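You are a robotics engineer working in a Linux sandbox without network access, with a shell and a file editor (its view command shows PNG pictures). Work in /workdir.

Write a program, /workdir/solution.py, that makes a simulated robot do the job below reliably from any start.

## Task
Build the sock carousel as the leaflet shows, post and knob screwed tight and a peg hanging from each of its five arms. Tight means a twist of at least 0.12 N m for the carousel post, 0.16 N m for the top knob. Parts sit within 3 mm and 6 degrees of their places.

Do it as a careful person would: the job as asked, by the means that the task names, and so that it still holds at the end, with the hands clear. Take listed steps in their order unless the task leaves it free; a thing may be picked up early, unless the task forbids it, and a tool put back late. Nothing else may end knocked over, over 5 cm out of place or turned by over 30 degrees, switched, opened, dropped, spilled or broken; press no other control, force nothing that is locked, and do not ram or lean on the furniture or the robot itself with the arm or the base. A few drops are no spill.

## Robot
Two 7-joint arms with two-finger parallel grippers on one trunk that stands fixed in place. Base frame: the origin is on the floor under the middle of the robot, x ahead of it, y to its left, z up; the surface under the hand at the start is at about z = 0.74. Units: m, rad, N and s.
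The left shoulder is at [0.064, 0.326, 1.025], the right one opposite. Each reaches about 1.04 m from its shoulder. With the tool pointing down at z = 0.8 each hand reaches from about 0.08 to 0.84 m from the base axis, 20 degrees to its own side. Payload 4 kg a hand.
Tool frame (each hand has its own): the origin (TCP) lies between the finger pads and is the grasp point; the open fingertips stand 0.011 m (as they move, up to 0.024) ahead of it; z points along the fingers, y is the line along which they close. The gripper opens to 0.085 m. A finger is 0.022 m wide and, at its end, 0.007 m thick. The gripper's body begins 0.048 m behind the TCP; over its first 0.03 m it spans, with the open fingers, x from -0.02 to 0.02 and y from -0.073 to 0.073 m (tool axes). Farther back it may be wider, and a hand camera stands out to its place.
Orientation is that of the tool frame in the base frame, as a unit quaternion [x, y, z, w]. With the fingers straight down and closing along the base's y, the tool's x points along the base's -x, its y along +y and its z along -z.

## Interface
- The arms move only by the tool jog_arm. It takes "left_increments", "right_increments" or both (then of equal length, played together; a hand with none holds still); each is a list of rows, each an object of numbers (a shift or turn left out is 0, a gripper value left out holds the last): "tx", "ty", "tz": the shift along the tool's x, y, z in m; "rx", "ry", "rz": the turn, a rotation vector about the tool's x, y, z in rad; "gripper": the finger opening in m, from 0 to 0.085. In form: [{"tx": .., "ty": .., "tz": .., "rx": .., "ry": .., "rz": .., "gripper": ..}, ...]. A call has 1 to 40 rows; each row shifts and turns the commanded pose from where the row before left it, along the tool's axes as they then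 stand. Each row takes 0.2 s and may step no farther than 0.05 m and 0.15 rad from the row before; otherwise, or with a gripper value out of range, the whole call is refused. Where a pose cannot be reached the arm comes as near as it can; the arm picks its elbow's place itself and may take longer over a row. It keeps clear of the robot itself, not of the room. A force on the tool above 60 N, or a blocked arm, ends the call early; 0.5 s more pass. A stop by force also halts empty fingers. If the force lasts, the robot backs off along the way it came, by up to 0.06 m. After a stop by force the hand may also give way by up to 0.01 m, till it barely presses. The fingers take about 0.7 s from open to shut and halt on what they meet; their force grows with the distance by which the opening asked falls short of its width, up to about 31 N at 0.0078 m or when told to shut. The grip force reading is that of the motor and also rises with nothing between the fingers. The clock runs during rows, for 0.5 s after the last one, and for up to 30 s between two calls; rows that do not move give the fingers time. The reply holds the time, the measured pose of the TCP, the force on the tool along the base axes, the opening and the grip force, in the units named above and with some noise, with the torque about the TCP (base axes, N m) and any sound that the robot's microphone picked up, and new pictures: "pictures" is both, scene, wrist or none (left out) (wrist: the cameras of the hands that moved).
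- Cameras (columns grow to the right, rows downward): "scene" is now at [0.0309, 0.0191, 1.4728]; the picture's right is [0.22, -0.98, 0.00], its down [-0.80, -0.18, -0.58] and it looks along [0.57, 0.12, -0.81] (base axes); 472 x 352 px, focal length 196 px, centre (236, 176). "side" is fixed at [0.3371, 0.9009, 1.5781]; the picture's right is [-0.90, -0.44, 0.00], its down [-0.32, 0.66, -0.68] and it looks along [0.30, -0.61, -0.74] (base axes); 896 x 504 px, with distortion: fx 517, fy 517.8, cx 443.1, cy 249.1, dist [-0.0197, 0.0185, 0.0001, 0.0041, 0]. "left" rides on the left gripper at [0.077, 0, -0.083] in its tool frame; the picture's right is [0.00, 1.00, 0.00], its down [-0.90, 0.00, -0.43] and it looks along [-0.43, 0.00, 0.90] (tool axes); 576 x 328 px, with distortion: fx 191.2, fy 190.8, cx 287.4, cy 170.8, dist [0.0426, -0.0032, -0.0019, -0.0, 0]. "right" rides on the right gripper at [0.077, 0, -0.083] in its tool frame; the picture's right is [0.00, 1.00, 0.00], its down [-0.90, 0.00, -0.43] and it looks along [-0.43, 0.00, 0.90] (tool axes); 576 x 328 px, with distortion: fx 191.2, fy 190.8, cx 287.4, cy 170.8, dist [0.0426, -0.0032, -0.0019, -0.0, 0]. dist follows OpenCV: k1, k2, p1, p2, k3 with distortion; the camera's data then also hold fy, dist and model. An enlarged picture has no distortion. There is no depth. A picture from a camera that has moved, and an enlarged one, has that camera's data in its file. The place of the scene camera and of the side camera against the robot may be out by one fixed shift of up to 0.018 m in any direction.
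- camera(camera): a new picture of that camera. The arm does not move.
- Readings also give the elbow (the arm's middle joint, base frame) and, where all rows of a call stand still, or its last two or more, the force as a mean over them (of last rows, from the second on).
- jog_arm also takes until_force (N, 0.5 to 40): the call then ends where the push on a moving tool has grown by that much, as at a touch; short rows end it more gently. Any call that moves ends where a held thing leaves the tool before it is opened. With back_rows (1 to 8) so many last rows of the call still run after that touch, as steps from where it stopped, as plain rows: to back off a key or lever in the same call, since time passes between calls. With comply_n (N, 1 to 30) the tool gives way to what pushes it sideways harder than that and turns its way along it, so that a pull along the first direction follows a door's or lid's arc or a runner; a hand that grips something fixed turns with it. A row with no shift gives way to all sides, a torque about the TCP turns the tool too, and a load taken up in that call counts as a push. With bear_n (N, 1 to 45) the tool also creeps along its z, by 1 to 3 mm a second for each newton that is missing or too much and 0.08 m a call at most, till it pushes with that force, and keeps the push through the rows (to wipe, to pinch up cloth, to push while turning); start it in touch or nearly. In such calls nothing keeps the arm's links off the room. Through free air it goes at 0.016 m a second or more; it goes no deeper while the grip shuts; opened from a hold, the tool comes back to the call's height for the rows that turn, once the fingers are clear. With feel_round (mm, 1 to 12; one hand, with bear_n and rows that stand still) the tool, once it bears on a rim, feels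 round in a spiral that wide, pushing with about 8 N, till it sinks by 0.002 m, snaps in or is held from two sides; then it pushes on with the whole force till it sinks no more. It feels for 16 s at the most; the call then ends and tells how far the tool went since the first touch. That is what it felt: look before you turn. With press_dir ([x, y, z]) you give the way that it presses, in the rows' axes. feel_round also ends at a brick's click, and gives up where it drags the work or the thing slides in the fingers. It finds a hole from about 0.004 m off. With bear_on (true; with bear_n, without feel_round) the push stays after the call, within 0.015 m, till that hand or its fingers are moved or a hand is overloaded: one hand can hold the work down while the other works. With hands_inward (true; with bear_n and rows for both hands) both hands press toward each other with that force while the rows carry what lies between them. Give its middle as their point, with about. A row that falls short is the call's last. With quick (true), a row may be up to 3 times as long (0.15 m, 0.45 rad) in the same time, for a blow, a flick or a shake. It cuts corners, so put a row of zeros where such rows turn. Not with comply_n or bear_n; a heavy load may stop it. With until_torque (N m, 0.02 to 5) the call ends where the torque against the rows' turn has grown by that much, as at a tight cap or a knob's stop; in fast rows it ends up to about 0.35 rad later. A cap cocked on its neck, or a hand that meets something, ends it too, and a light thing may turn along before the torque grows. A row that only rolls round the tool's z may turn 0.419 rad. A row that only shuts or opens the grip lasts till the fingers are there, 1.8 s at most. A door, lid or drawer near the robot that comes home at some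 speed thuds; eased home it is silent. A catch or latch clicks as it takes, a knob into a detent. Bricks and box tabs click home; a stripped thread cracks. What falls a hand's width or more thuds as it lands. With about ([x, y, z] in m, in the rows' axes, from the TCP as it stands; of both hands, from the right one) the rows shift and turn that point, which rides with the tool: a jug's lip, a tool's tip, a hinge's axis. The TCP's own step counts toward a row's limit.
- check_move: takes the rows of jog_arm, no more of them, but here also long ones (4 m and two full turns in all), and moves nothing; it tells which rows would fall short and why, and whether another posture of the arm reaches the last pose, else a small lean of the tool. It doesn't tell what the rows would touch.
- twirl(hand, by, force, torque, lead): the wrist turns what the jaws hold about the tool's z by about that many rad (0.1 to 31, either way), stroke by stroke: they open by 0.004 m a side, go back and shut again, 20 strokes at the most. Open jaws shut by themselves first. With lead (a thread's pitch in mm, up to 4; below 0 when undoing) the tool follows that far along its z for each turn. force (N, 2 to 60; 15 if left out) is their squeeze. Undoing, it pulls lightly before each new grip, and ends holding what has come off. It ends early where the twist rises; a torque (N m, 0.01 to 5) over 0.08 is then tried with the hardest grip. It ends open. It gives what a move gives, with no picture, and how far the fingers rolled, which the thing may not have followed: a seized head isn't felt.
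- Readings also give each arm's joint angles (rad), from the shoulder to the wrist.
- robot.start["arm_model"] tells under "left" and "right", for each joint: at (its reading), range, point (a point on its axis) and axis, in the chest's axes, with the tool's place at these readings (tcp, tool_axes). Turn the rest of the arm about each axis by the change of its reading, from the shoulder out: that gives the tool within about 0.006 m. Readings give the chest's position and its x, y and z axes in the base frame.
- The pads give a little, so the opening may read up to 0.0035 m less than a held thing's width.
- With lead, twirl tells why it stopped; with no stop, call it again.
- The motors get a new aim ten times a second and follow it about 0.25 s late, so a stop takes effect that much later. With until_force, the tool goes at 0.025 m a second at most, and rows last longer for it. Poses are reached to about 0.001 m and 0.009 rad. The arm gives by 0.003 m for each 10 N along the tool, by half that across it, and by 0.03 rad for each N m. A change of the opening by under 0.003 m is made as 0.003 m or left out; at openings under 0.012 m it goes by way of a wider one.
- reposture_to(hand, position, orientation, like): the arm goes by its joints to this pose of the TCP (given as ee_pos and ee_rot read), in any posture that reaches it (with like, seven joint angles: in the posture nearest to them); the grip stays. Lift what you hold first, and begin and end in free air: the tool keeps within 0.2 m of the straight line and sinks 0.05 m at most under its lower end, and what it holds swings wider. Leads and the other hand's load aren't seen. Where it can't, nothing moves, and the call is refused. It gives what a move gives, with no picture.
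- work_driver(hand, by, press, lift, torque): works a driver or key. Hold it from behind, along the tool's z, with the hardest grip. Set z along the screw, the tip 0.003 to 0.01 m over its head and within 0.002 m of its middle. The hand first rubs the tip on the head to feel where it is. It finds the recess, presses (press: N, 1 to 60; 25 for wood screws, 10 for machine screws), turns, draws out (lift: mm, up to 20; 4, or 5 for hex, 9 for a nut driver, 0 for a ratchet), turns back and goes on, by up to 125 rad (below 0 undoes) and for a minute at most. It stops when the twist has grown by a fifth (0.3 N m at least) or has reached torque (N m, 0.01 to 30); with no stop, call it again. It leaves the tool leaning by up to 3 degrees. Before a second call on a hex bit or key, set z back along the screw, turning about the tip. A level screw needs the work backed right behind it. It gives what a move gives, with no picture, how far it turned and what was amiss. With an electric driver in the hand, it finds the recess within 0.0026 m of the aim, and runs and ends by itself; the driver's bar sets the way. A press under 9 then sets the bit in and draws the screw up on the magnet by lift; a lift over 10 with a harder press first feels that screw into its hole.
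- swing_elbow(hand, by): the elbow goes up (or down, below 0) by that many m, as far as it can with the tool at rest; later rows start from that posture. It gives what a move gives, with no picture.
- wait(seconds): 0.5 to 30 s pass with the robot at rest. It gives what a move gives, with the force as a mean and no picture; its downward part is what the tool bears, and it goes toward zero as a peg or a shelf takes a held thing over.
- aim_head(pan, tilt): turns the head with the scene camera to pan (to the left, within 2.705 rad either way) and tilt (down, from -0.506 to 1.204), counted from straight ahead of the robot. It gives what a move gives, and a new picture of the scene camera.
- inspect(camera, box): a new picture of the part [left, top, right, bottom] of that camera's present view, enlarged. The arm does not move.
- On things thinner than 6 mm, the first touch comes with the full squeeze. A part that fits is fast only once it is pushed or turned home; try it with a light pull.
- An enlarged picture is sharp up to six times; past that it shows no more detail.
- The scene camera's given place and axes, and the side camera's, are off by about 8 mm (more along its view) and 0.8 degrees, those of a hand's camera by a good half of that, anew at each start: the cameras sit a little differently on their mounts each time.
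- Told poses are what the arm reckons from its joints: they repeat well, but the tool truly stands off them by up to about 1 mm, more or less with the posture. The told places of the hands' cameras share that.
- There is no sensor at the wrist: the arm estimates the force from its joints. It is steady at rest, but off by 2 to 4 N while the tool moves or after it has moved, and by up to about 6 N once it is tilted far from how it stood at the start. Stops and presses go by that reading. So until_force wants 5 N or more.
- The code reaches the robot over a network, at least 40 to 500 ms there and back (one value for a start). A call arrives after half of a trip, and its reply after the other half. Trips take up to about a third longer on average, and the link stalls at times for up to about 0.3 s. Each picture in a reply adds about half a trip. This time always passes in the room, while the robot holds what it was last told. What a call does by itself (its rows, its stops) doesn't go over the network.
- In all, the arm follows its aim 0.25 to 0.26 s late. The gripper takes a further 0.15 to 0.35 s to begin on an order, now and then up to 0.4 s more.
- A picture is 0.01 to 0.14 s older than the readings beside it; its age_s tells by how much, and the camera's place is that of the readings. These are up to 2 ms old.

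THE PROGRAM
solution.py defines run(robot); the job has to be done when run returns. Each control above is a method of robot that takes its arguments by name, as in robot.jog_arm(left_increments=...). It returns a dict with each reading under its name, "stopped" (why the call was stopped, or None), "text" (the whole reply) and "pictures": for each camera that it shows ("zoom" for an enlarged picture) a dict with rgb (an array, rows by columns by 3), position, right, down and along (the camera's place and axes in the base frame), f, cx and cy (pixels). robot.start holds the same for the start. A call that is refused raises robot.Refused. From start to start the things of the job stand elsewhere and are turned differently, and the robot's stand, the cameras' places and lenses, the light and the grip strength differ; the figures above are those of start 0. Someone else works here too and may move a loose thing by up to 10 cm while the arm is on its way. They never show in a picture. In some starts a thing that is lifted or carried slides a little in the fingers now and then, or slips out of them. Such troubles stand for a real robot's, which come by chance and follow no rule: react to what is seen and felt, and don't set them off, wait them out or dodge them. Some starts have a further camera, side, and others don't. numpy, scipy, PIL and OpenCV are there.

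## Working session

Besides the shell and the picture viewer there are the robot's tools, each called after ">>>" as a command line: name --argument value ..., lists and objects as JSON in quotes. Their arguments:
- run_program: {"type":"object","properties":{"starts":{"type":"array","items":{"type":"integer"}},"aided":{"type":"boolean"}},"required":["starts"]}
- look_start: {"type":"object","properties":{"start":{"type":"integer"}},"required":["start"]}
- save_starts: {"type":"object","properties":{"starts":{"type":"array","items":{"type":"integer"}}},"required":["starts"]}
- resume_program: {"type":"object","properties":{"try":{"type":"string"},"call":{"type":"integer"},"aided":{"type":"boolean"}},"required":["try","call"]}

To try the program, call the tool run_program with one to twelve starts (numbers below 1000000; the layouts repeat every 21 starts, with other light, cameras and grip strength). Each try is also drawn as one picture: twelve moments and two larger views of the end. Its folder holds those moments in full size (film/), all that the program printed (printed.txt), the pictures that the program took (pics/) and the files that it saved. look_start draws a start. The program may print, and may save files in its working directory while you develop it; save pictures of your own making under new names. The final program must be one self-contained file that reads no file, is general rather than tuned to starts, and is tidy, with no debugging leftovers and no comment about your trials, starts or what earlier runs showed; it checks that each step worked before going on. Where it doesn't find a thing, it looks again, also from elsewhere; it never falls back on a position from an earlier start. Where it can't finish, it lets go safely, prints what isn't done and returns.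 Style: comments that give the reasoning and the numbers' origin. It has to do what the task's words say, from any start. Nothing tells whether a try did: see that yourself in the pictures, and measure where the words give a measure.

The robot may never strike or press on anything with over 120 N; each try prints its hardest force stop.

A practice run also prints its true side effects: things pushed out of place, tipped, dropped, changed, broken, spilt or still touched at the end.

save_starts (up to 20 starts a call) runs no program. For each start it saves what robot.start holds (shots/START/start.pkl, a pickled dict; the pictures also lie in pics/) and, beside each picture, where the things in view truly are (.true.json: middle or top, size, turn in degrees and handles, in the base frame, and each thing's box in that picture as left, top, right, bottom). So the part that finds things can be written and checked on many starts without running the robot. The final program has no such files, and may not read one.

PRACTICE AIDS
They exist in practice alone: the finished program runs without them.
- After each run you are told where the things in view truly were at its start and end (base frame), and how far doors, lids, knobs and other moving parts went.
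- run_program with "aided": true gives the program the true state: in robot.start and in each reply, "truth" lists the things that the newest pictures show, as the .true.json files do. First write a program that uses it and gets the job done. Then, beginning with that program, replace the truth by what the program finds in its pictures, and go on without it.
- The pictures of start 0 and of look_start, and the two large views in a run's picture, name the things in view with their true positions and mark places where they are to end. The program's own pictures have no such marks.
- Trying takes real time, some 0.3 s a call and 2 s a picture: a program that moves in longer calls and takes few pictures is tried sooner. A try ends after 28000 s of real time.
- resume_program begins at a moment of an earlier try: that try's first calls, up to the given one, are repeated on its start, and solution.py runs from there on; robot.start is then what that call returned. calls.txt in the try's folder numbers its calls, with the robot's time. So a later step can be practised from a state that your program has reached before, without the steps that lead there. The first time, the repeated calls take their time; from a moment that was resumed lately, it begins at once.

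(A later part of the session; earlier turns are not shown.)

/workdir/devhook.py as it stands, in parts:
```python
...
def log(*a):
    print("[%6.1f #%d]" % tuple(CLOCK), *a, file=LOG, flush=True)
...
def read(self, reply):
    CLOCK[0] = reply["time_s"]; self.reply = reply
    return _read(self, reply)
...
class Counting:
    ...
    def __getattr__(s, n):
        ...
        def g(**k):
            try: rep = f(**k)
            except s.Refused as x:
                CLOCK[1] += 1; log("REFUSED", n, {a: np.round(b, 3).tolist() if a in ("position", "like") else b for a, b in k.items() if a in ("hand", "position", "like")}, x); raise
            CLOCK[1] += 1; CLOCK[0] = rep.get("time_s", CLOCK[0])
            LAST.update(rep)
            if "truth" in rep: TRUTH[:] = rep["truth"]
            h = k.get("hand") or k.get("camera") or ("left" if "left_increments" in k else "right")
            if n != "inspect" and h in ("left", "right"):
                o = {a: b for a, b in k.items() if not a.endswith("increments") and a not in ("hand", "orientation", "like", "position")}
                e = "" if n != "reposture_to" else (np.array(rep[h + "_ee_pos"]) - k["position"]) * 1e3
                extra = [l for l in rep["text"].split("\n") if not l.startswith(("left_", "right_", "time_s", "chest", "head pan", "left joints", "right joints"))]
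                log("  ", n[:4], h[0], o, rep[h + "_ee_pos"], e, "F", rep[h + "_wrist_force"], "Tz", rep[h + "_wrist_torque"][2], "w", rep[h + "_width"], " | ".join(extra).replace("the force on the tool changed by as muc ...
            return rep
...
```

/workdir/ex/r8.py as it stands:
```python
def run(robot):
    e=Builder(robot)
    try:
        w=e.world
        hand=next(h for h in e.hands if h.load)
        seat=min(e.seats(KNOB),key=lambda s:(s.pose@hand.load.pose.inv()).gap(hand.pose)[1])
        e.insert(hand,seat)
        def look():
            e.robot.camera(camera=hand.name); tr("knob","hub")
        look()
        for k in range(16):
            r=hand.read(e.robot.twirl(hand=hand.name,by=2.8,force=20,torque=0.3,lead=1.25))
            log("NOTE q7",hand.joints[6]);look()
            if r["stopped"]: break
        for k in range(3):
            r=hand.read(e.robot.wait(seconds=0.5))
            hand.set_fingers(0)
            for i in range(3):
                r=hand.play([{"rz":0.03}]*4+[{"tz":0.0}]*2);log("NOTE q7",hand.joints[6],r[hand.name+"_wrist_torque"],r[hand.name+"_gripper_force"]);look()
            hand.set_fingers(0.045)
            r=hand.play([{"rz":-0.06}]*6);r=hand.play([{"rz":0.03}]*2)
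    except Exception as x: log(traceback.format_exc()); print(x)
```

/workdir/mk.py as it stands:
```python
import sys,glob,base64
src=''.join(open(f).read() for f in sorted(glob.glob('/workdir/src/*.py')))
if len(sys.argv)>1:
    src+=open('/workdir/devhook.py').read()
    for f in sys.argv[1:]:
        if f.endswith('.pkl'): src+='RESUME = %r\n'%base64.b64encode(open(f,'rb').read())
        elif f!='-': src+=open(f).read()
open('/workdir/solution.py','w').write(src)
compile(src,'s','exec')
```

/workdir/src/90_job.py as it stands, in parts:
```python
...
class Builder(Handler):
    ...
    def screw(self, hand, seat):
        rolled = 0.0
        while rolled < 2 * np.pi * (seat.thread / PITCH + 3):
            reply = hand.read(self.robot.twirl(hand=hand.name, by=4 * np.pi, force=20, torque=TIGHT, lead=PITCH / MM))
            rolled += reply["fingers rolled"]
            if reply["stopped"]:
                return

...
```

>>> resume_program --try "020_start2" --call 261 --aided true

```text
start 2: the program ran to its end; ended at 822 s after 8 calls; force stops 0; side effects: sd knob is still touched; picture: runs/021_start2/film.png
truly, at the start (base frame, m): iron foot middle [0.511, 0.019, 0.761], turned 92.0 degrees; carousel hub middle [0.546, -0.124, 0.752], turned 118.0 degrees; carousel arm middle [0.588, 0.189, 0.747], turned 33.0 degrees; hanging peg middle [0.665, -0.07, 0.749], turned 133.0 degrees; carousel arm middle [0.736, 0.106, 0.747], turned -89.0 degrees; hanging peg middle [0.774, -0.189, 0.749], turned 117.0 degrees; carousel arm middle [0.411, 0.161, 0.747], turned -144.0 degrees; hanging peg middle [0.807, -0.029, 0.749], turned -154.0 degrees; carousel arm middle [0.628, 0.353, 0.759], turned 102.0 degrees; hanging peg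 middle [0.485, -0.338, 0.749], turned -110.0 degrees; carousel arm middle [0.668, 0.361, 0.759], turned 102.0 degrees; hanging peg middle [0.382, -0.261, 0.749], turned -167.0 degrees; locking disc middle [0.34, -0.056, 0.745], turned -7.0 degrees; carousel post middle [0.64, 0.022, 0.755], turned -107.0 degrees; top knob middle [0.712, 0.233, 0.752], turned -179.0 degrees; peg rack middle [0.6, -0.255, 0.771], turned -90.0 degrees
truly, at the end (base frame, m): iron foot middle [0.511, 0.019, 0.761], turned 92.0 degrees; carousel hub middle [0.511, 0.019, 0.906], turned -16.0 degrees; carousel arm middle [0.468, 0.075, 0.913], turned 128.0 degrees; hanging peg middle [0.665, -0.07, 0.749], turned 133.0 degrees; carousel arm middle [0.55, 0.077, 0.913], turned 56.0 degrees; hanging peg middle [0.774, -0.189, 0.749], turned 117.0 degrees; carousel arm middle [0.578, 0.0, 0.913], turned -16.0 degrees; hanging peg middle [0.807, -0.029, 0.749], turned -154.0 degrees; carousel arm middle [0.513, -0.051, 0.913], turned -88.0 degrees; hanging peg middle [0.485, -0.338, 0.749], turned -110.0 degrees; carousel arm middle [0.445, -0.004, 0.913], turned -161.0 degrees; hanging peg middle [0.382, -0.261, 0.749], turned -167.0 degrees; locking disc middle [0.512, 0.02, 0.936], turned 176.0 degrees; carousel post middle [0.511, 0.019, 0.86], turned 128.0 degrees; top knob middle [0.511, 0.019, 0.959], turned 178.0 degrees; holder block middle [0.67, -0.14, 0.751], turned -90.0 degrees
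'left_ee_pos'
```

```bash
cd /workdir && ls runs | tail -3 && tail -15 runs/021_start2/log.txt | cut -c1-220
```

```text
019_start2
020_start2
021_start2
[ 818.1 #267]    repo l {} [0.5116, 0.0181, 0.9823] [0.21 0.07 0.02] F [-1.6, -0.2, -0.6] Tz 0.12 w 0.0317 
[ 820.9 #268]    jog_ l {'until_force': 7.0} [0.511, 0.0184, 0.972]  F [-2.0, -0.8, -0.4] Tz 0.26 w 0.0317 stopped in row 10 (left hand): TOUCH
[ 820.9 #268] LOWER [0. 0. 0.] above 5.7 of 12.0 nose [-0.37  0.36  5.72]
[ 820.9 #269] Traceback (most recent call last):
  File "solution.py", line 1836, in run
    look()
    ~~~~^^
  File "solution.py", line 1835, in look
    e.robot.camera(camera=hand.name); tr("knob","hub")
    ~~~~~~~~~~~~~~^^^^^^^^^^^^^^^^^^
  File "solution.py", line 1751, in g
    log("  ", n[:4], h[0], o, rep[h + "_ee_pos"], e, "F", rep[h + "_wrist_force"], "Tz", rep[h + "_wrist_torque"][2], "w", rep[h + "_width"], " | ".join(extra).replace("the force on the tool changed by as much as was ask
                              ~~~^^^^^^^^^^^^^^^
KeyError: 'left_ee_pos'
```

```bash
cd /workdir && python3 - <<'E'
s=open('devhook.py').read()
s=s.replace('if n != "inspect" and h in ("left", "right"):','if n not in ("inspect", "camera") and h in ("left", "right"):')
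s=s.replace('CLOCK[1] += 1; log("REFUSED"','log("REFUSED"')
open('devhook.py','w').write(s)
E
sed -i 's/e.robot.camera(camera=hand.name); tr/hand.zoom([200,100,380,280]); tr/' ex/r8.py; python3 mk.py ex/r8.py runs/020_start2/c0261.pkl
```

```text
(no output)
```

>>> resume_program --try "020_start2" --call 261 --aided true

```text
start 2: the program ran to its end; ended at 1212 s after 83 calls; force stops 0; side effects: none; picture: runs/022_start2/film.png
truly, at the start (base frame, m): iron foot middle [0.511, 0.019, 0.761], turned 92.0 degrees; carousel hub middle [0.546, -0.124, 0.752], turned 118.0 degrees; carousel arm middle [0.588, 0.189, 0.747], turned 33.0 degrees; hanging peg middle [0.665, -0.07, 0.749], turned 133.0 degrees; carousel arm middle [0.736, 0.106, 0.747], turned -89.0 degrees; hanging peg middle [0.774, -0.189, 0.749], turned 117.0 degrees; carousel arm middle [0.411, 0.161, 0.747], turned -144.0 degrees; hanging peg middle [0.807, -0.029, 0.749], turned -154.0 degrees; carousel arm middle [0.628, 0.353, 0.759], turned 102.0 degrees; hanging peg middle [0.485, -0.338, 0.749], turned -110.0 degrees; carousel arm middle [0.668, 0.361, 0.759], turned 102.0 degrees; hanging peg middle [0.382, -0.261, 0.749], turned -167.0 degrees; locking disc middle [0.34, -0.056, 0.745], turned -7.0 degrees; carousel post middle [0.64, 0.022, 0.755], turned -107.0 degrees; top knob middle [0.712, 0.233, 0.752], turned -179.0 degrees; peg rack middle [0.6, -0.255, 0.771], turned -90.0 degrees
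truly, at the end (base frame, m): iron foot middle [0.511, 0.019, 0.761], turned 92.0 degrees; carousel hub middle [0.511, 0.019, 0.906], turned -19.0 degrees; carousel arm middle [0.471, 0.077, 0.915], turned 125.0 degrees; hanging peg middle [0.665, -0.07, 0.749], turned 133.0 degrees; carousel arm middle [0.554, 0.075, 0.915], turned 52.0 degrees; hanging peg middle [0.774, -0.189, 0.749], turned 117.0 degrees; carousel arm middle [0.578, -0.002, 0.915], turned -17.0 degrees; hanging peg middle [0.807, -0.029, 0.749], turned -154.0 degrees; carousel arm middle [0.512, -0.051, 0.915], turned -89.0 degrees; hanging peg middle [0.485, -0.338, 0.749], turned -110.0 degrees; carousel arm middle [0.444, -0.001, 0.915], turned -163.0 degrees; hanging peg middle [0.382, -0.261, 0.749], turned -167.0 degrees; locking disc middle [0.511, 0.019, 0.935], turned 160.0 degrees; carousel post middle [0.511, 0.019, 0.86], turned 125.0 degrees; top knob middle [0.511, 0.019, 0.952], turned 150.0 degrees; holder block middle [0.67, -0.14, 0.751], turned -90.0 degrees
```

```bash
cd /workdir && grep -E "twir|truth|NOTE|LOWER|wait" runs/022_start2/log.txt | sed -E "s/\{'by[^}]*\}//; s/carousel //; s/'//g; s/fingers rolled/r/" | cut -c1-130 | awk '{printf "%s%s", $0, (/truth/?"\n":" ")}' | sed -E 's/\[ *[0-9.]+ #[0-9]+\]//2g; s/ +/ /g' | cut -c1-260
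```

```text
[ 820.4 #268] LOWER [0. 0. 0.] above 10.7 of 12.0 nose [ 0.31 -0.08 10.73] LOWER [0. 0. 0.] above 10.3 of 12.0 nose [ 0.51 -0.28 10.31] LOWER [1.2 0. 0. ] above 10.4 of 12.0 nose [ 1.1 -0.15 10.41] LOWER [-1.2 0. 0. ] above 9.3 of 12.0 nose [-1.15 0.16 9.31] t
[ 852.0 #284] twir l [0.5111, 0.0176, 0.9655] F [0.4, -0.4, 0.3] Tz 0.14 w 0.0473 r: 2.793 | strokes: 2 NOTE q7 2.309 truth [(hub, [0.511, 0.019, 0.906], -17.0, 0), (top knob, [0.511, 0.019, 0.959], 18.0, 0)]
[ 877.9 #286] twir l [0.5103, 0.0179, 0.9651] F [-0.3, -0.8, -0.2] Tz -0.03 w 0.0473 r: 2.793 | strokes: 3 NOTE q7 2.011 truth [(hub, [0.511, 0.019, 0.906], -17.0, 0), (top knob, [0.511, 0.019, 0.958], -142.0, 0)]
[ 896.6 #288] twir l [0.5108, 0.0181, 0.9653] F [-2.1, 0.2, 0.0] Tz 0.12 w 0.0463 r: 2.793 | strokes: 2 NOTE q7 2.66 truth [(hub, [0.511, 0.019, 0.906], -17.0, 0), (top knob, [0.511, 0.019, 0.958], 57.0, 0)]
[ 924.3 #290] twir l [0.5104, 0.0181, 0.9656] F [-1.5, 0.7, -1.2] Tz 0.18 w 0.0475 r: 2.793 | strokes: 3 NOTE q7 2.344 truth [(hub, [0.511, 0.019, 0.906], -17.0, 0), (top knob, [0.511, 0.019, 0.957], -103.0, 0)]
[ 950.6 #292] twir l [0.511, 0.0183, 0.9655] F [-2.2, -0.9, 2.5] Tz 0.08 w 0.0475 r: 2.793 | strokes: 3 NOTE q7 2.037 truth [(hub, [0.511, 0.019, 0.906], -17.0, 0), (top knob, [0.511, 0.019, 0.957], 95.0, 0)]
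[ 968.9 #294] twir l [0.5095, 0.0186, 0.9656] F [-1.5, 0.5, 1.9] Tz 0.32 w 0.0468 r: 2.793 | strokes: 2 NOTE q7 2.66 truth [(hub, [0.511, 0.019, 0.906], -17.0, 0), (top knob, [0.511, 0.019, 0.956], -65.0, 0)]
[ 995.0 #296] twir l [0.5099, 0.0186, 0.9658] F [-2.2, -0.9, 0.9] Tz 0.2 w 0.0473 r: 2.793 | strokes: 3 NOTE q7 2.349 truth [(hub, [0.511, 0.019, 0.906], -17.0, 0), (top knob, [0.511, 0.019, 0.956], 135.0, 0)]
[1021.2 #298] twir l [0.5103, 0.0174, 0.9662] F [-0.7, -0.8, 0.5] Tz 0.17 w 0.0473 r: 2.793 | strokes: 3 NOTE q7 2.042 truth [(hub, [0.511, 0.019, 0.906], -17.0, 0), (top knob, [0.511, 0.019, 0.955], -25.0, 0)]
[1039.5 #300] twir l [0.5106, 0.0186, 0.9662] F [-3.2, 0.6, -1.3] Tz 0.21 w 0.0468 r: 2.793 | strokes: 2 NOTE q7 2.665 truth [(hub, [0.511, 0.019, 0.906], -17.0, 0), (top knob, [0.511, 0.019, 0.954], 176.0, 0)]
[1065.8 #302] twir l [0.5099, 0.0187, 0.9662] F [-2.1, 0.5, 1.3] Tz 0.18 w 0.048 r: 2.793 | strokes: 3 NOTE q7 2.358 truth [(hub, [0.511, 0.019, 0.906], -17.0, 0), (top knob, [0.511, 0.019, 0.954], 14.0, 0)]
[1084.2 #304] twir l [0.5107, 0.019, 0.9662] F [-2.3, -0.6, 0.0] Tz 0.22 w 0.0475 r: 2.793 | strokes: 2 NOTE q7 2.976 truth [(hub, [0.511, 0.019, 0.906], -17.0, 0), (top knob, [0.511, 0.019, 0.953], -147.0, 0)]
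[1110.6 #306] twir l [0.5107, 0.019, 0.9667] F [0.1, -0.3, -0.1] Tz 0.22 w 0.0475 r: 2.793 | strokes: 3 NOTE q7 2.667 truth [(hub, [0.511, 0.019, 0.906], -17.0, 0), (top knob, [0.511, 0.019, 0.953], 52.0, 0)]
[1136.5 #308] twir l [0.5109, 0.0188, 0.9668] F [-1.3, -0.5, -1.2] Tz 0.27 w 0.0475 r: 2.793 | strokes: 3 NOTE q7 2.354 truth [(hub, [0.511, 0.019, 0.906], -16.0, 0), (top knob, [0.511, 0.019, 0.952], -108.0, 0)]
[1161.8 #310] twir l [0.5107, 0.0196, 0.9677] F [-1.7, 1.2, 0.0] Tz 0.24 w 0.0475 r: 1.309 | strokes: 3 | stopped: the twist NOTE q7 1.037 truth [(hub, [0.511, 0.019, 0.906], -17.0, 0), (top knob, [0.511, 0.019, 0.952], 161.0, 0)]
[1163.8 #312] wait r {seconds: 0.5} [0.44, -0.4202, 1.1198] F [-0.2, 1.7, -0.9] Tz 0.06 w 0.0221 NOTE q7 1.138 [-0.03, -0.08, 0.56] 35.8 truth [(hub, [0.511, 0.019, 0.906], -19.0, 0), (top knob, [0.511, 0.019, 0.952], 155.0, 0)]
[1170.7 #316] NOTE q7 1.246 [0.16, -0.43, 0.43] 35.6 truth [(hub, [0.511, 0.019, 0.906], -19.0, 0), (top knob, [0.511, 0.019, 0.952], 154.0, 0)]
[1173.3 #318] NOTE q7 1.356 [0.16, -0.28, 0.36] 35.5 truth [(hub, [0.511, 0.019, 0.906], -19.0, 0), (top knob, [0.511, 0.019, 0.952], 154.0, 0)]
[1180.2 #323] wait r {seconds: 0.5} [0.44, -0.4202, 1.1198] F [0.1, 1.2, -0.4] Tz 0.05 w 0.0221 NOTE q7 1.187 [0.42, -0.26, 0.63] 36.1 truth [(hub, [0.511, 0.019, 0.906], -19.0, 0), (top knob, [0.511, 0.019, 0.952], 151.0, 0)]
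[1186.9 #327] NOTE q7 1.299 [0.09, -0.53, 0.66] 36.1 truth [(hub, [0.511, 0.019, 0.906], -19.0, 0), (top knob, [0.511, 0.019, 0.952], 151.0, 0)]
[1189.7 #329] NOTE q7 1.405 [0.04, -0.54, 0.33] 36.1 truth [(hub, [0.511, 0.019, 0.906], -19.0, 0), (top knob, [0.511, 0.019, 0.952], 151.0, 0)]
[1196.6 #334] wait r {seconds: 0.5} [0.44, -0.4202, 1.1198] F [0.0, 1.2, -0.3] Tz 0.05 w 0.0221 NOTE q7 1.243 [0.01, -0.31, 0.61] 36.1 truth [(hub, [0.511, 0.019, 0.906], -19.0, 0), (top knob, [0.511, 0.019, 0.952], 150.0, 0)]
[1203.6 #338] NOTE q7 1.353 [0.19, -0.39, 0.58] 35.7 truth [(hub, [0.511, 0.019, 0.906], -19.0, 0), (top knob, [0.511, 0.019, 0.952], 150.0, 0)]
[1206.3 #340] NOTE q7 1.461 [0.28, -0.06, 0.38] 35.7 truth [(hub, [0.511, 0.019, 0.906], -19.0, 0), (top knob, [0.511, 0.019, 0.952], 150.0, 0)]
```

View /workdir/v/a.png

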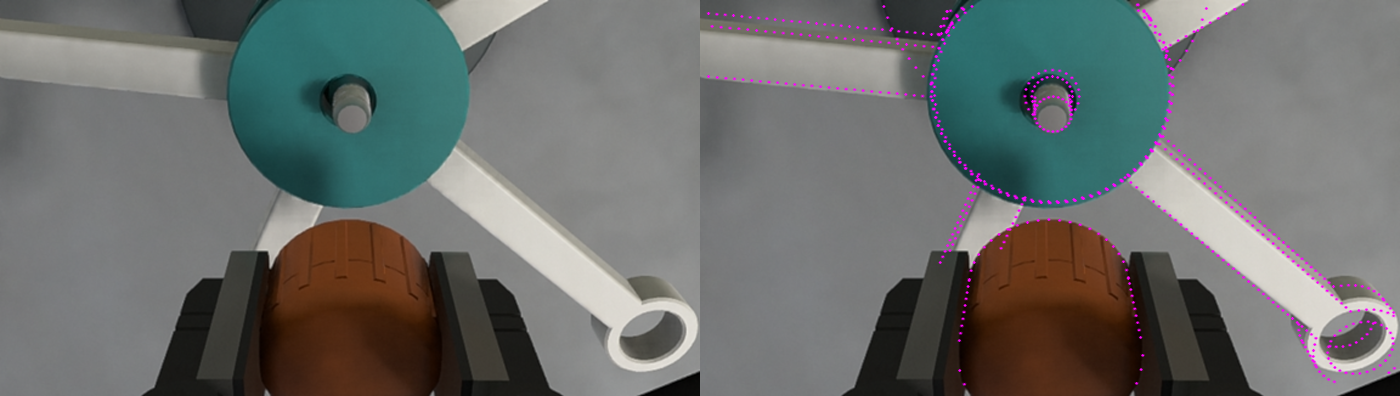

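View /workdir/v/a.png

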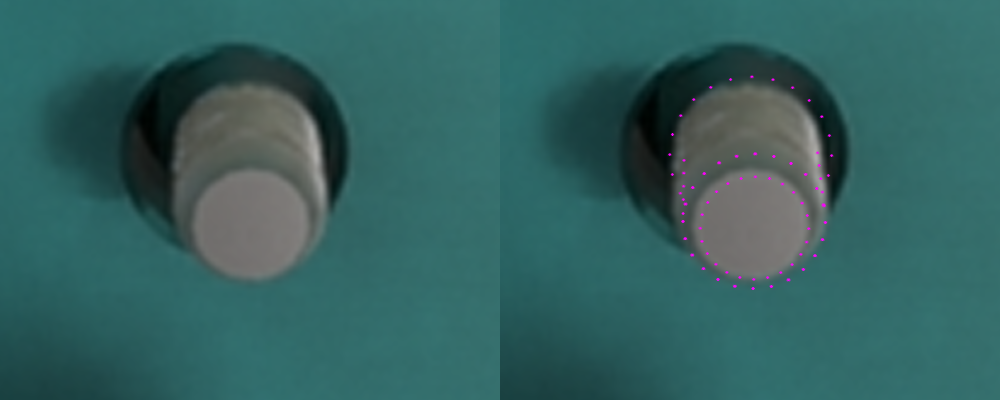

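View /workdir/v/a.png

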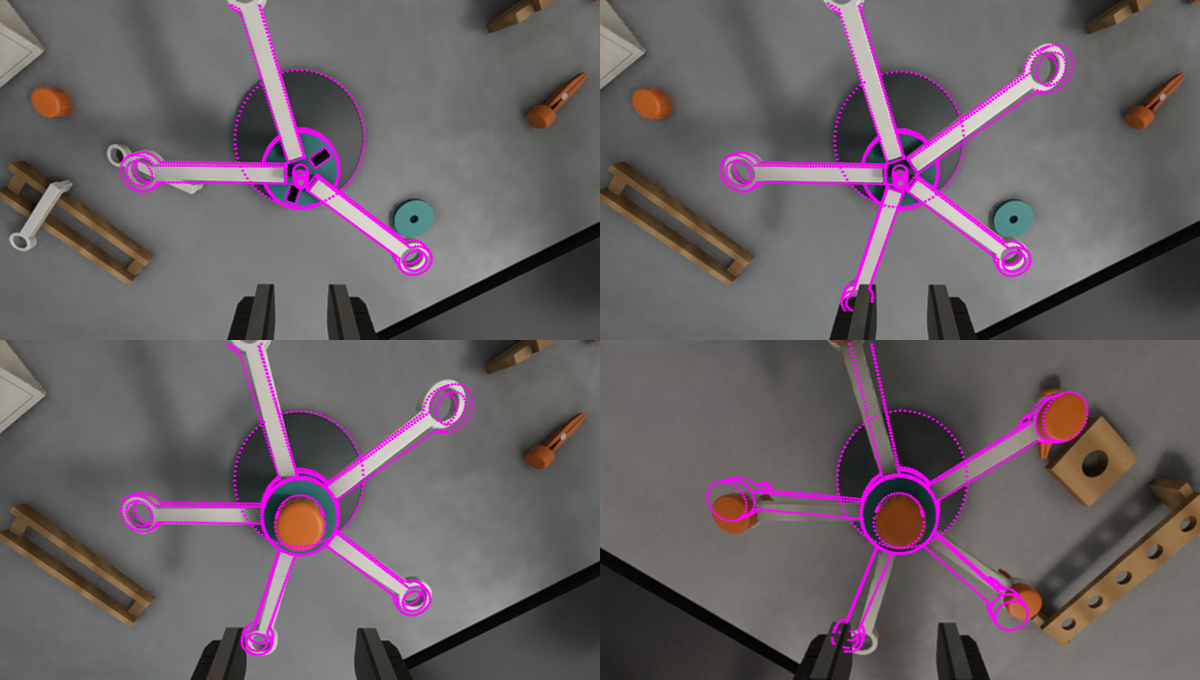

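>>> run_program --starts '[0,1,3,4,5,6,7,8]' --aided true

```text
start 0: the program ran to its end; ended at 1511 s after 516 calls; force stops 0; side effects: none; picture: runs/023_start0/film.png
truly, at the start (base frame, m): iron foot middle [0.731, 0.127, 0.761], turned 175.0 degrees; carousel hub middle [0.514, 0.289, 0.752], turned 153.0 degrees; carousel arm middle [0.54, 0.028, 0.747], turned -69.0 degrees; hanging peg middle [0.606, -0.048, 0.749], turned -1.0 degrees; carousel arm middle [0.579, 0.443, 0.759], turned 78.0 degrees; hanging peg middle [0.623, -0.286, 0.749], turned -151.0 degrees; carousel arm middle [0.346, 0.133, 0.747], turned -97.0 degrees; hanging peg middle [0.417, -0.207, 0.749], turned -158.0 degrees; carousel arm middle [0.438, 0.526, 0.747], turned 79.0 degrees; hanging peg middle [0.801, -0.059, 0.749], turned -50.0 degrees; carousel arm middle [0.482, 0.181, 0.747], turned 174.0 degrees; hanging peg middle [0.431, 0.01, 0.749], turned -117.0 degrees; locking disc middle [0.43, -0.109, 0.745], turned -2.0 degrees; carousel post middle [0.759, -0.229, 0.755], turned 18.0 degrees; top knob middle [0.317, 0.343, 0.752], turned 46.0 degrees; peg rack middle [0.6, -0.155, 0.771], turned -90.0 degrees
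truly, at the end (base frame, m): iron foot middle [0.681, 0.14, 0.761], turned 178.0 degrees; carousel hub middle [0.681, 0.14, 0.906], turned 152.0 degrees; carousel arm middle [0.751, 0.147, 0.915], turned 6.0 degrees; hanging peg middle [0.702, 0.251, 0.909], turned 141.0 degrees; carousel arm middle [0.694, 0.208, 0.915], turned 79.0 degrees; hanging peg middle [0.581, 0.197, 0.908], turned -1.0 degrees; carousel arm middle [0.63, 0.091, 0.915], turned -137.0 degrees; hanging peg middle [0.726, 0.034, 0.908], turned 115.0 degrees; carousel arm middle [0.62, 0.173, 0.915], turned 151.0 degrees; hanging peg middle [0.796, -0.123, 0.775], turned -162.0 degrees; carousel arm middle [0.709, 0.076, 0.915], turned -67.0 degrees; hanging peg middle [0.598, 0.061, 0.909], turned -167.0 degrees; locking disc middle [0.681, 0.141, 0.935], turned -16.0 degrees; carousel post middle [0.681, 0.14, 0.86], turned 157.0 degrees; top knob middle [0.681, 0.14, 0.952], turned -17.0 degrees; arm rest middle [0.616, 0.423, 0.751], turned -102.0 degrees
Giving up.
Not mounted: peg.

start 1: the program ran to its end; ended at 1534 s after 606 calls; force stops 0; side effects: none; picture: runs/023_start1/film.png
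truly, at the start (base frame, m): iron foot middle [0.608, 0.046, 0.761], turned -91.0 degrees; carousel hub middle [0.661, 0.234, 0.752], turned 50.0 degrees; carousel arm middle [0.72, 0.02, 0.757], turned -92.0 degrees; hanging peg middle [0.372, -0.157, 0.749], turned 19.0 degrees; carousel arm middle [0.481, 0.468, 0.747], turned 144.0 degrees; hanging peg middle [0.496, -0.196, 0.749], turned -2.0 degrees; carousel arm middle [0.477, 0.21, 0.747], turned -167.0 degrees; hanging peg middle [0.591, -0.267, 0.749], turned -17.0 degrees; carousel arm middle [0.78, 0.276, 0.747], turned 93.0 degrees; hanging peg middle [0.746, -0.297, 0.749], turned -70.0 degrees; carousel arm middle [0.823, 0.061, 0.747], turned -160.0 degrees; hanging peg middle [0.388, 0.011, 0.749], turned 148.0 degrees; locking disc middle [0.569, -0.085, 0.745], turned 14.0 degrees; carousel post middle [0.785, -0.018, 0.755], turned -108.0 degrees; top knob middle [0.758, 0.145, 0.752], turned 4.0 degrees; peg rack middle [0.65, -0.205, 0.771], turned -90.0 degrees
truly, at the end (base frame, m): iron foot middle [0.608, 0.046, 0.761], turned -91.0 degrees; carousel hub middle [0.609, 0.047, 0.906], turned -32.0 degrees; carousel arm middle [0.662, 0.091, 0.913], turned 40.0 degrees; hanging peg middle [0.391, -0.197, 0.749], turned -54.0 degrees; carousel arm middle [0.591, -0.021, 0.913], turned -104.0 degrees; hanging peg middle [0.496, -0.196, 0.749], turned -2.0 degrees; carousel arm middle [0.539, 0.042, 0.913], turned -176.0 degrees; hanging peg middle [0.591, -0.267, 0.749], turned -17.0 degrees; carousel arm middle [0.442, -0.08, 0.747], turned 180.0 degrees; hanging peg middle [0.746, -0.297, 0.749], turned -70.0 degrees; carousel arm middle [0.667, 0.009, 0.913], turned -32.0 degrees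; hanging peg middle [0.4, 0.02, 0.749], turned 120.0 degrees; locking disc middle [0.362, 0.121, 0.745], turned 44.0 degrees; carousel post middle [0.608, 0.046, 0.86], turned -176.0 degrees; top knob middle [0.44, 0.321, 0.752], turned -147.0 degrees; arm rest middle [0.64, 0.333, 0.751], turned -90.0 degrees
Giving up.
Not mounted: arm, disc, knob, peg, peg, peg, peg, peg.

start 3: the program ran to its end; ended at 1582 s after 586 calls; force stops 0; side effects: none; picture: runs/023_start3/film.png
truly, at the start (base frame, m): iron foot middle [0.509, 0.063, 0.761], turned -173.0 degrees; carousel hub middle [0.345, 0.248, 0.752], turned 116.0 degrees; carousel arm middle [0.514, 0.383, 0.759], turned 85.0 degrees; hanging peg middle [0.873, -0.084, 0.749], turned 161.0 degrees; carousel arm middle [0.555, 0.38, 0.759], turned 85.0 degrees; hanging peg middle [0.36, -0.073, 0.749], turned -120.0 degrees; carousel arm middle [0.399, 0.402, 0.747], turned -137.0 degrees; hanging peg middle [0.49, -0.274, 0.749], turned 27.0 degrees; carousel arm middle [0.637, 0.373, 0.759], turned 85.0 degrees; hanging peg middle [0.463, -0.115, 0.749], turned -82.0 degrees; carousel arm middle [0.781, 0.006, 0.747], turned -71.0 degrees; hanging peg middle [0.804, -0.094, 0.749], turned -89.0 degrees; locking disc middle [0.7, -0.315, 0.745], turned -115.0 degrees; carousel post middle [0.701, 0.121, 0.755], turned -100.0 degrees; top knob middle [0.635, 0.257, 0.752], turned 7.0 degrees; peg rack middle [0.6, -0.205, 0.771], turned -90.0 degrees
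truly, at the end (base frame, m): iron foot middle [0.509, 0.063, 0.761], turned -173.0 degrees; carousel hub middle [0.51, 0.062, 0.906], turned -107.0 degrees; carousel arm middle [0.565, 0.104, 0.915], turned 37.0 degrees; hanging peg middle [0.604, -0.003, 0.908], turned 176.0 degrees; carousel arm middle [0.49, 0.129, 0.915], turned 106.0 degrees; hanging peg middle [0.479, -0.049, 0.908], turned 103.0 degrees; carousel arm middle [0.491, -0.005, 0.915], turned -105.0 degrees; hanging peg middle [0.479, 0.173, 0.909], turned 106.0 degrees; carousel arm middle [0.44, 0.061, 0.915], turned -179.0 degrees; hanging peg middle [0.395, 0.06, 0.908], turned -60.0 degrees; carousel arm middle [0.567, 0.023, 0.915], turned -34.0 degrees; hanging peg middle [0.6, 0.132, 0.908], turned 67.0 degrees; locking disc middle [0.508, 0.062, 0.935], turned -124.0 degrees; carousel post middle [0.509, 0.063, 0.86], turned -153.0 degrees; top knob middle [0.509, 0.063, 0.952], turned 21.0 degrees; arm rest middle [0.595, 0.364, 0.751], turned -95.0 degrees
The carousel is built.

start 4: the program ran to its end; ended at 1446 s after 427 calls; force stops 0; side effects: none; picture: runs/023_start4/film.png
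truly, at the start (base frame, m): iron foot middle [0.66, 0.11, 0.761], turned -90.0 degrees; carousel hub middle [0.806, 0.272, 0.752], turned 67.0 degrees; carousel arm middle [0.425, 0.179, 0.747], turned -92.0 degrees; hanging peg middle [0.666, -0.278, 0.749], turned 145.0 degrees; carousel arm middle [0.793, 0.15, 0.747], turned 61.0 degrees; hanging peg middle [0.505, 0.12, 0.749], turned 61.0 degrees; carousel arm middle [0.69, 0.395, 0.759], turned 90.0 degrees; hanging peg middle [0.763, -0.272, 0.749], turned -7.0 degrees; carousel arm middle [0.635, 0.277, 0.747], turned -151.0 degrees; hanging peg middle [0.513, -0.055, 0.749], turned 117.0 degrees; carousel arm middle [0.511, 0.376, 0.747], turned 78.0 degrees; hanging peg middle [0.634, -0.069, 0.749], turned -63.0 degrees; locking disc middle [0.429, 0.029, 0.745], turned 22.0 degrees; carousel post middle [0.854, 0.119, 0.755], turned -87.0 degrees; top knob middle [0.746, 0.473, 0.752], turned -124.0 degrees; arm rest middle [0.69, 0.383, 0.751], turned -90.0 degrees
truly, at the end (base frame, m): iron foot middle [0.66, 0.11, 0.761], turned -90.0 degrees; carousel hub middle [0.659, 0.11, 0.906], turned -11.0 degrees; carousel arm middle [0.667, 0.04, 0.915], turned -84.0 degrees; hanging peg middle [0.552, 0.062, 0.908], turned 86.0 degrees; carousel arm middle [0.728, 0.096, 0.915], turned -11.0 degrees; hanging peg middle [0.771, 0.087, 0.908], turned 109.0 degrees; carousel arm middle [0.612, 0.162, 0.915], turned 133.0 degrees; hanging peg middle [0.582, 0.193, 0.908], turned -167.0 degrees; carousel arm middle [0.595, 0.081, 0.915], turned -155.0 degrees; hanging peg middle [0.711, 0.214, 0.908], turned 34.0 degrees; carousel arm middle [0.69, 0.172, 0.915], turned 64.0 degrees; hanging peg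 middle [0.672, -0.004, 0.909], turned 95.0 degrees; locking disc middle [0.659, 0.11, 0.935], turned -94.0 degrees; carousel post middle [0.66, 0.11, 0.86], turned -93.0 degrees; top knob middle [0.66, 0.11, 0.952], turned -87.0 degrees; arm rest middle [0.69, 0.383, 0.751], turned -90.0 degrees
The carousel is built.

start 5: the program ran to its end; ended at 1417 s after 473 calls; force stops 0; side effects: none; picture: runs/023_start5/film.png
truly, at the start (base frame, m): iron foot middle [0.62, 0.006, 0.761], turned -177.0 degrees; carousel hub middle [0.586, 0.164, 0.752], turned -52.0 degrees; carousel arm middle [0.56, 0.37, 0.759], turned 67.0 degrees; hanging peg middle [0.472, -0.27, 0.749], turned -146.0 degrees; carousel arm middle [0.598, 0.354, 0.759], turned 67.0 degrees; hanging peg middle [0.809, -0.182, 0.749], turned 46.0 degrees; carousel arm middle [0.479, 0.054, 0.747], turned -111.0 degrees; hanging peg middle [0.369, -0.133, 0.749], turned 156.0 degrees; carousel arm middle [0.355, 0.208, 0.747], turned -109.0 degrees; hanging peg middle [0.587, -0.346, 0.749], turned 23.0 degrees; carousel arm middle [0.789, 0.087, 0.747], turned -128.0 degrees; hanging peg middle [0.831, -0.327, 0.749], turned -94.0 degrees; locking disc middle [0.478, -0.095, 0.745], turned -13.0 degrees; carousel post middle [0.595, -0.162, 0.755], turned -55.0 degrees; top knob middle [0.67, 0.224, 0.752], turned 14.0 degrees; peg rack middle [0.65, -0.255, 0.771], turned -90.0 degrees
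truly, at the end (base frame, m): iron foot middle [0.62, 0.006, 0.761], turned -177.0 degrees; carousel hub middle [0.62, 0.006, 0.906], turned -37.0 degrees; carousel arm middle [0.55, 0.008, 0.915], turned 178.0 degrees; hanging peg middle [0.71, -0.064, 0.908], turned 84.0 degrees; carousel arm middle [0.678, 0.045, 0.915], turned 34.0 degrees; hanging peg middle [0.588, 0.117, 0.908], turned -14.0 degrees; carousel arm middle [0.6, 0.073, 0.915], turned 106.0 degrees; hanging peg middle [0.714, 0.071, 0.909], turned 93.0 degrees; carousel arm middle [0.596, -0.06, 0.915], turned -109.0 degrees; hanging peg middle [0.504, 0.007, 0.908], turned 176.0 degrees; carousel arm middle [0.676, -0.037, 0.915], turned -37.0 degrees; hanging peg middle [0.582, -0.105, 0.908], turned -169.0 degrees; locking disc middle [0.619, 0.006, 0.935], turned 2.0 degrees; carousel post middle [0.62, 0.006, 0.86], turned -143.0 degrees; top knob middle [0.62, 0.006, 0.952], turned -4.0 degrees; arm rest middle [0.631, 0.327, 0.751], turned -113.0 degrees
The carousel is built.

start 6: the program ran to its end; ended at 1413 s after 449 calls; force stops 0; side effects: none; picture: runs/023_start6/film.png
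truly, at the start (base frame, m): iron foot middle [0.553, 0.145, 0.761], turned -93.0 degrees; carousel hub middle [0.344, 0.398, 0.752], turned -158.0 degrees; carousel arm middle [0.374, 0.257, 0.747], turned 61.0 degrees; hanging peg middle [0.546, -0.232, 0.749], turned -6.0 degrees; carousel arm middle [0.497, 0.309, 0.747], turned -36.0 degrees; hanging peg middle [0.44, -0.155, 0.749], turned 26.0 degrees; carousel arm middle [0.743, 0.274, 0.747], turned -61.0 degrees; hanging peg middle [0.435, -0.012, 0.749], turned -46.0 degrees; carousel arm middle [0.596, 0.312, 0.747], turned -108.0 degrees; hanging peg middle [0.702, -0.203, 0.749], turned 38.0 degrees; carousel arm middle [0.672, 0.445, 0.759], turned 90.0 degrees; hanging peg middle [0.871, 0.009, 0.749], turned -39.0 degrees; locking disc middle [0.391, 0.083, 0.745], turned 35.0 degrees; carousel post middle [0.705, 0.122, 0.755], turned -59.0 degrees; top knob middle [0.761, 0.489, 0.752], turned -19.0 degrees; peg rack middle [0.6, -0.105, 0.771], turned -90.0 degrees
truly, at the end (base frame, m): iron foot middle [0.553, 0.145, 0.761], turned -93.0 degrees; carousel hub middle [0.553, 0.145, 0.906], turned 139.0 degrees; carousel arm middle [0.493, 0.108, 0.915], turned -149.0 degrees; hanging peg middle [0.465, 0.218, 0.908], turned -160.0 degrees; carousel arm middle [0.623, 0.139, 0.915], turned -5.0 degrees; hanging peg middle [0.668, 0.135, 0.908], turned 85.0 degrees; carousel arm middle [0.499, 0.19, 0.915], turned 140.0 degrees; hanging peg middle [0.582, 0.032, 0.908], turned 73.0 degrees; carousel arm middle [0.58, 0.209, 0.915], turned 67.0 degrees; hanging peg middle [0.453, 0.086, 0.909], turned 62.0 degrees; carousel arm middle [0.57, 0.077, 0.915], turned -75.0 degrees; hanging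 peg middle [0.596, 0.251, 0.909], turned 97.0 degrees; locking disc middle [0.552, 0.145, 0.935], turned 80.0 degrees; carousel post middle [0.553, 0.145, 0.86], turned 111.0 degrees; top knob middle [0.553, 0.145, 0.952], turned -172.0 degrees; arm rest middle [0.59, 0.433, 0.751], turned -90.0 degrees
The carousel is built.

start 7: the program ran to its end; ended at 1610 s after 527 calls; force stops 0; side effects: none; picture: runs/023_start7/film.png
truly, at the start (base frame, m): iron foot middle [0.653, -0.043, 0.761], turned -88.0 degrees; carousel hub middle [0.485, 0.031, 0.752], turned 117.0 degrees; carousel arm middle [0.464, 0.16, 0.747], turned 103.0 degrees; hanging peg middle [0.445, -0.076, 0.749], turned 10.0 degrees; carousel arm middle [0.623, 0.257, 0.759], turned 95.0 degrees; hanging peg middle [0.503, -0.303, 0.749], turned -173.0 degrees; carousel arm middle [0.663, 0.261, 0.759], turned 95.0 degrees; hanging peg middle [0.902, -0.326, 0.749], turned 6.0 degrees; carousel arm middle [0.815, 0.095, 0.747], turned -100.0 degrees; hanging peg middle [0.484, -0.19, 0.749], turned -117.0 degrees; carousel arm middle [0.579, 0.131, 0.747], turned -175.0 degrees; hanging peg middle [0.821, -0.002, 0.749], turned 1.0 degrees; locking disc middle [0.514, -0.086, 0.745], turned 52.0 degrees; carousel post middle [0.692, -0.424, 0.755], turned 162.0 degrees; top knob middle [0.75, 0.124, 0.752], turned 3.0 degrees; peg rack middle [0.7, -0.305, 0.771], turned -90.0 degrees
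truly, at the end (base frame, m): iron foot middle [0.645, -0.047, 0.761], turned -87.0 degrees; carousel hub middle [0.645, -0.047, 0.906], turned 99.0 degrees; carousel arm middle [0.613, -0.109, 0.915], turned -117.0 degrees; hanging peg middle [0.724, -0.128, 0.908], turned 75.0 degrees; carousel arm middle [0.634, 0.023, 0.915], turned 99.0 degrees; hanging peg middle [0.628, 0.069, 0.908], turned -20.0 degrees; carousel arm middle [0.707, -0.015, 0.915], turned 27.0 degrees; hanging peg middle [0.746, 0.005, 0.908], turned 98.0 degrees; carousel arm middle [0.694, -0.096, 0.915], turned -45.0 degrees; hanging peg middle [0.591, -0.148, 0.909], turned 92.0 degrees; carousel arm middle [0.576, -0.036, 0.915], turned 171.0 degrees; hanging peg middle [0.531, -0.03, 0.908], turned -168.0 degrees; locking disc middle [0.645, -0.047, 0.935], turned -106.0 degrees; carousel post middle [0.645, -0.047, 0.86], turned 113.0 degrees; top knob middle [0.645, -0.047, 0.952], turned 110.0 degrees; peg rack middle [0.7, -0.305, 0.771], turned -90.0 degrees
The carousel is built.

start 8: the program ran to its end; ended at 1480 s after 466 calls; force stops 0; side effects: none; picture: runs/023_start8/film.png
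truly, at the start (base frame, m): iron foot middle [0.668, 0.104, 0.761], turned -85.0 degrees; carousel hub middle [0.642, 0.266, 0.752], turned 58.0 degrees; carousel arm middle [0.505, 0.167, 0.747], turned -112.0 degrees; hanging peg middle [0.606, -0.031, 0.749], turned 5.0 degrees; carousel arm middle [0.655, 0.381, 0.759], turned 99.0 degrees; hanging peg middle [0.651, -0.285, 0.749], turned 128.0 degrees; carousel arm middle [0.682, 0.477, 0.747], turned -1.0 degrees; hanging peg middle [0.537, -0.173, 0.749], turned -29.0 degrees; carousel arm middle [0.846, 0.08, 0.747], turned -104.0 degrees; hanging peg middle [0.855, -0.159, 0.749], turned -174.0 degrees; carousel arm middle [0.433, 0.306, 0.747], turned 83.0 degrees; hanging peg middle [0.676, -0.041, 0.749], turned -25.0 degrees; locking disc middle [0.433, 0.008, 0.745], turned 45.0 degrees; carousel post middle [0.87, 0.212, 0.755], turned -24.0 degrees; top knob middle [0.546, -0.005, 0.752], turned -176.0 degrees; peg rack middle [0.7, -0.155, 0.771], turned -90.0 degrees
truly, at the end (base frame, m): iron foot middle [0.668, 0.104, 0.761], turned -85.0 degrees; carousel hub middle [0.668, 0.104, 0.906], turned 59.0 degrees; carousel arm middle [0.603, 0.077, 0.915], turned -158.0 degrees; hanging peg middle [0.562, 0.059, 0.909], turned 171.0 degrees; carousel arm middle [0.623, 0.157, 0.915], turned 131.0 degrees; hanging peg middle [0.781, 0.077, 0.909], turned 164.0 degrees; carousel arm middle [0.736, 0.088, 0.915], turned -13.0 degrees; hanging peg middle [0.676, -0.009, 0.908], turned -175.0 degrees; carousel arm middle [0.673, 0.034, 0.915], turned -86.0 degrees; hanging peg middle [0.726, 0.202, 0.908], turned 116.0 degrees; carousel arm middle [0.704, 0.164, 0.915], turned 59.0 degrees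; hanging peg middle [0.592, 0.192, 0.908], turned 103.0 degrees; locking disc middle [0.668, 0.105, 0.935], turned 2.0 degrees; carousel post middle [0.668, 0.104, 0.86], turned 128.0 degrees; top knob middle [0.668, 0.104, 0.952], turned -35.0 degrees
The carousel is built.
```

```bash
cd /workdir; ls; wc -l src/*; ls runs | tail -20
```

```text
brief.sh
dev.py
devhook.py
ed.py
ex
mk.py
pics
runs
shots
show.py
solution.py
src
start0
tools.py
v
    14 src/00_head.py
   204 src/10_geometry.py
   180 src/20_parts.py
   398 src/30_vision.py
   181 src/40_world.py
   185 src/50_arms.py
   333 src/60_planning.py
   118 src/70_looking.py
   168 src/80_handling.py
   184 src/90_job.py
  1965 total
011_start2
012_start2
013_start2
014_start2
015_start2
016_start2
017_start2
018_start2
019_start2
020_start2
021_start2
022_start2
023_start0
023_start1
023_start3
023_start4
023_start5
023_start6
023_start7
023_start8
```

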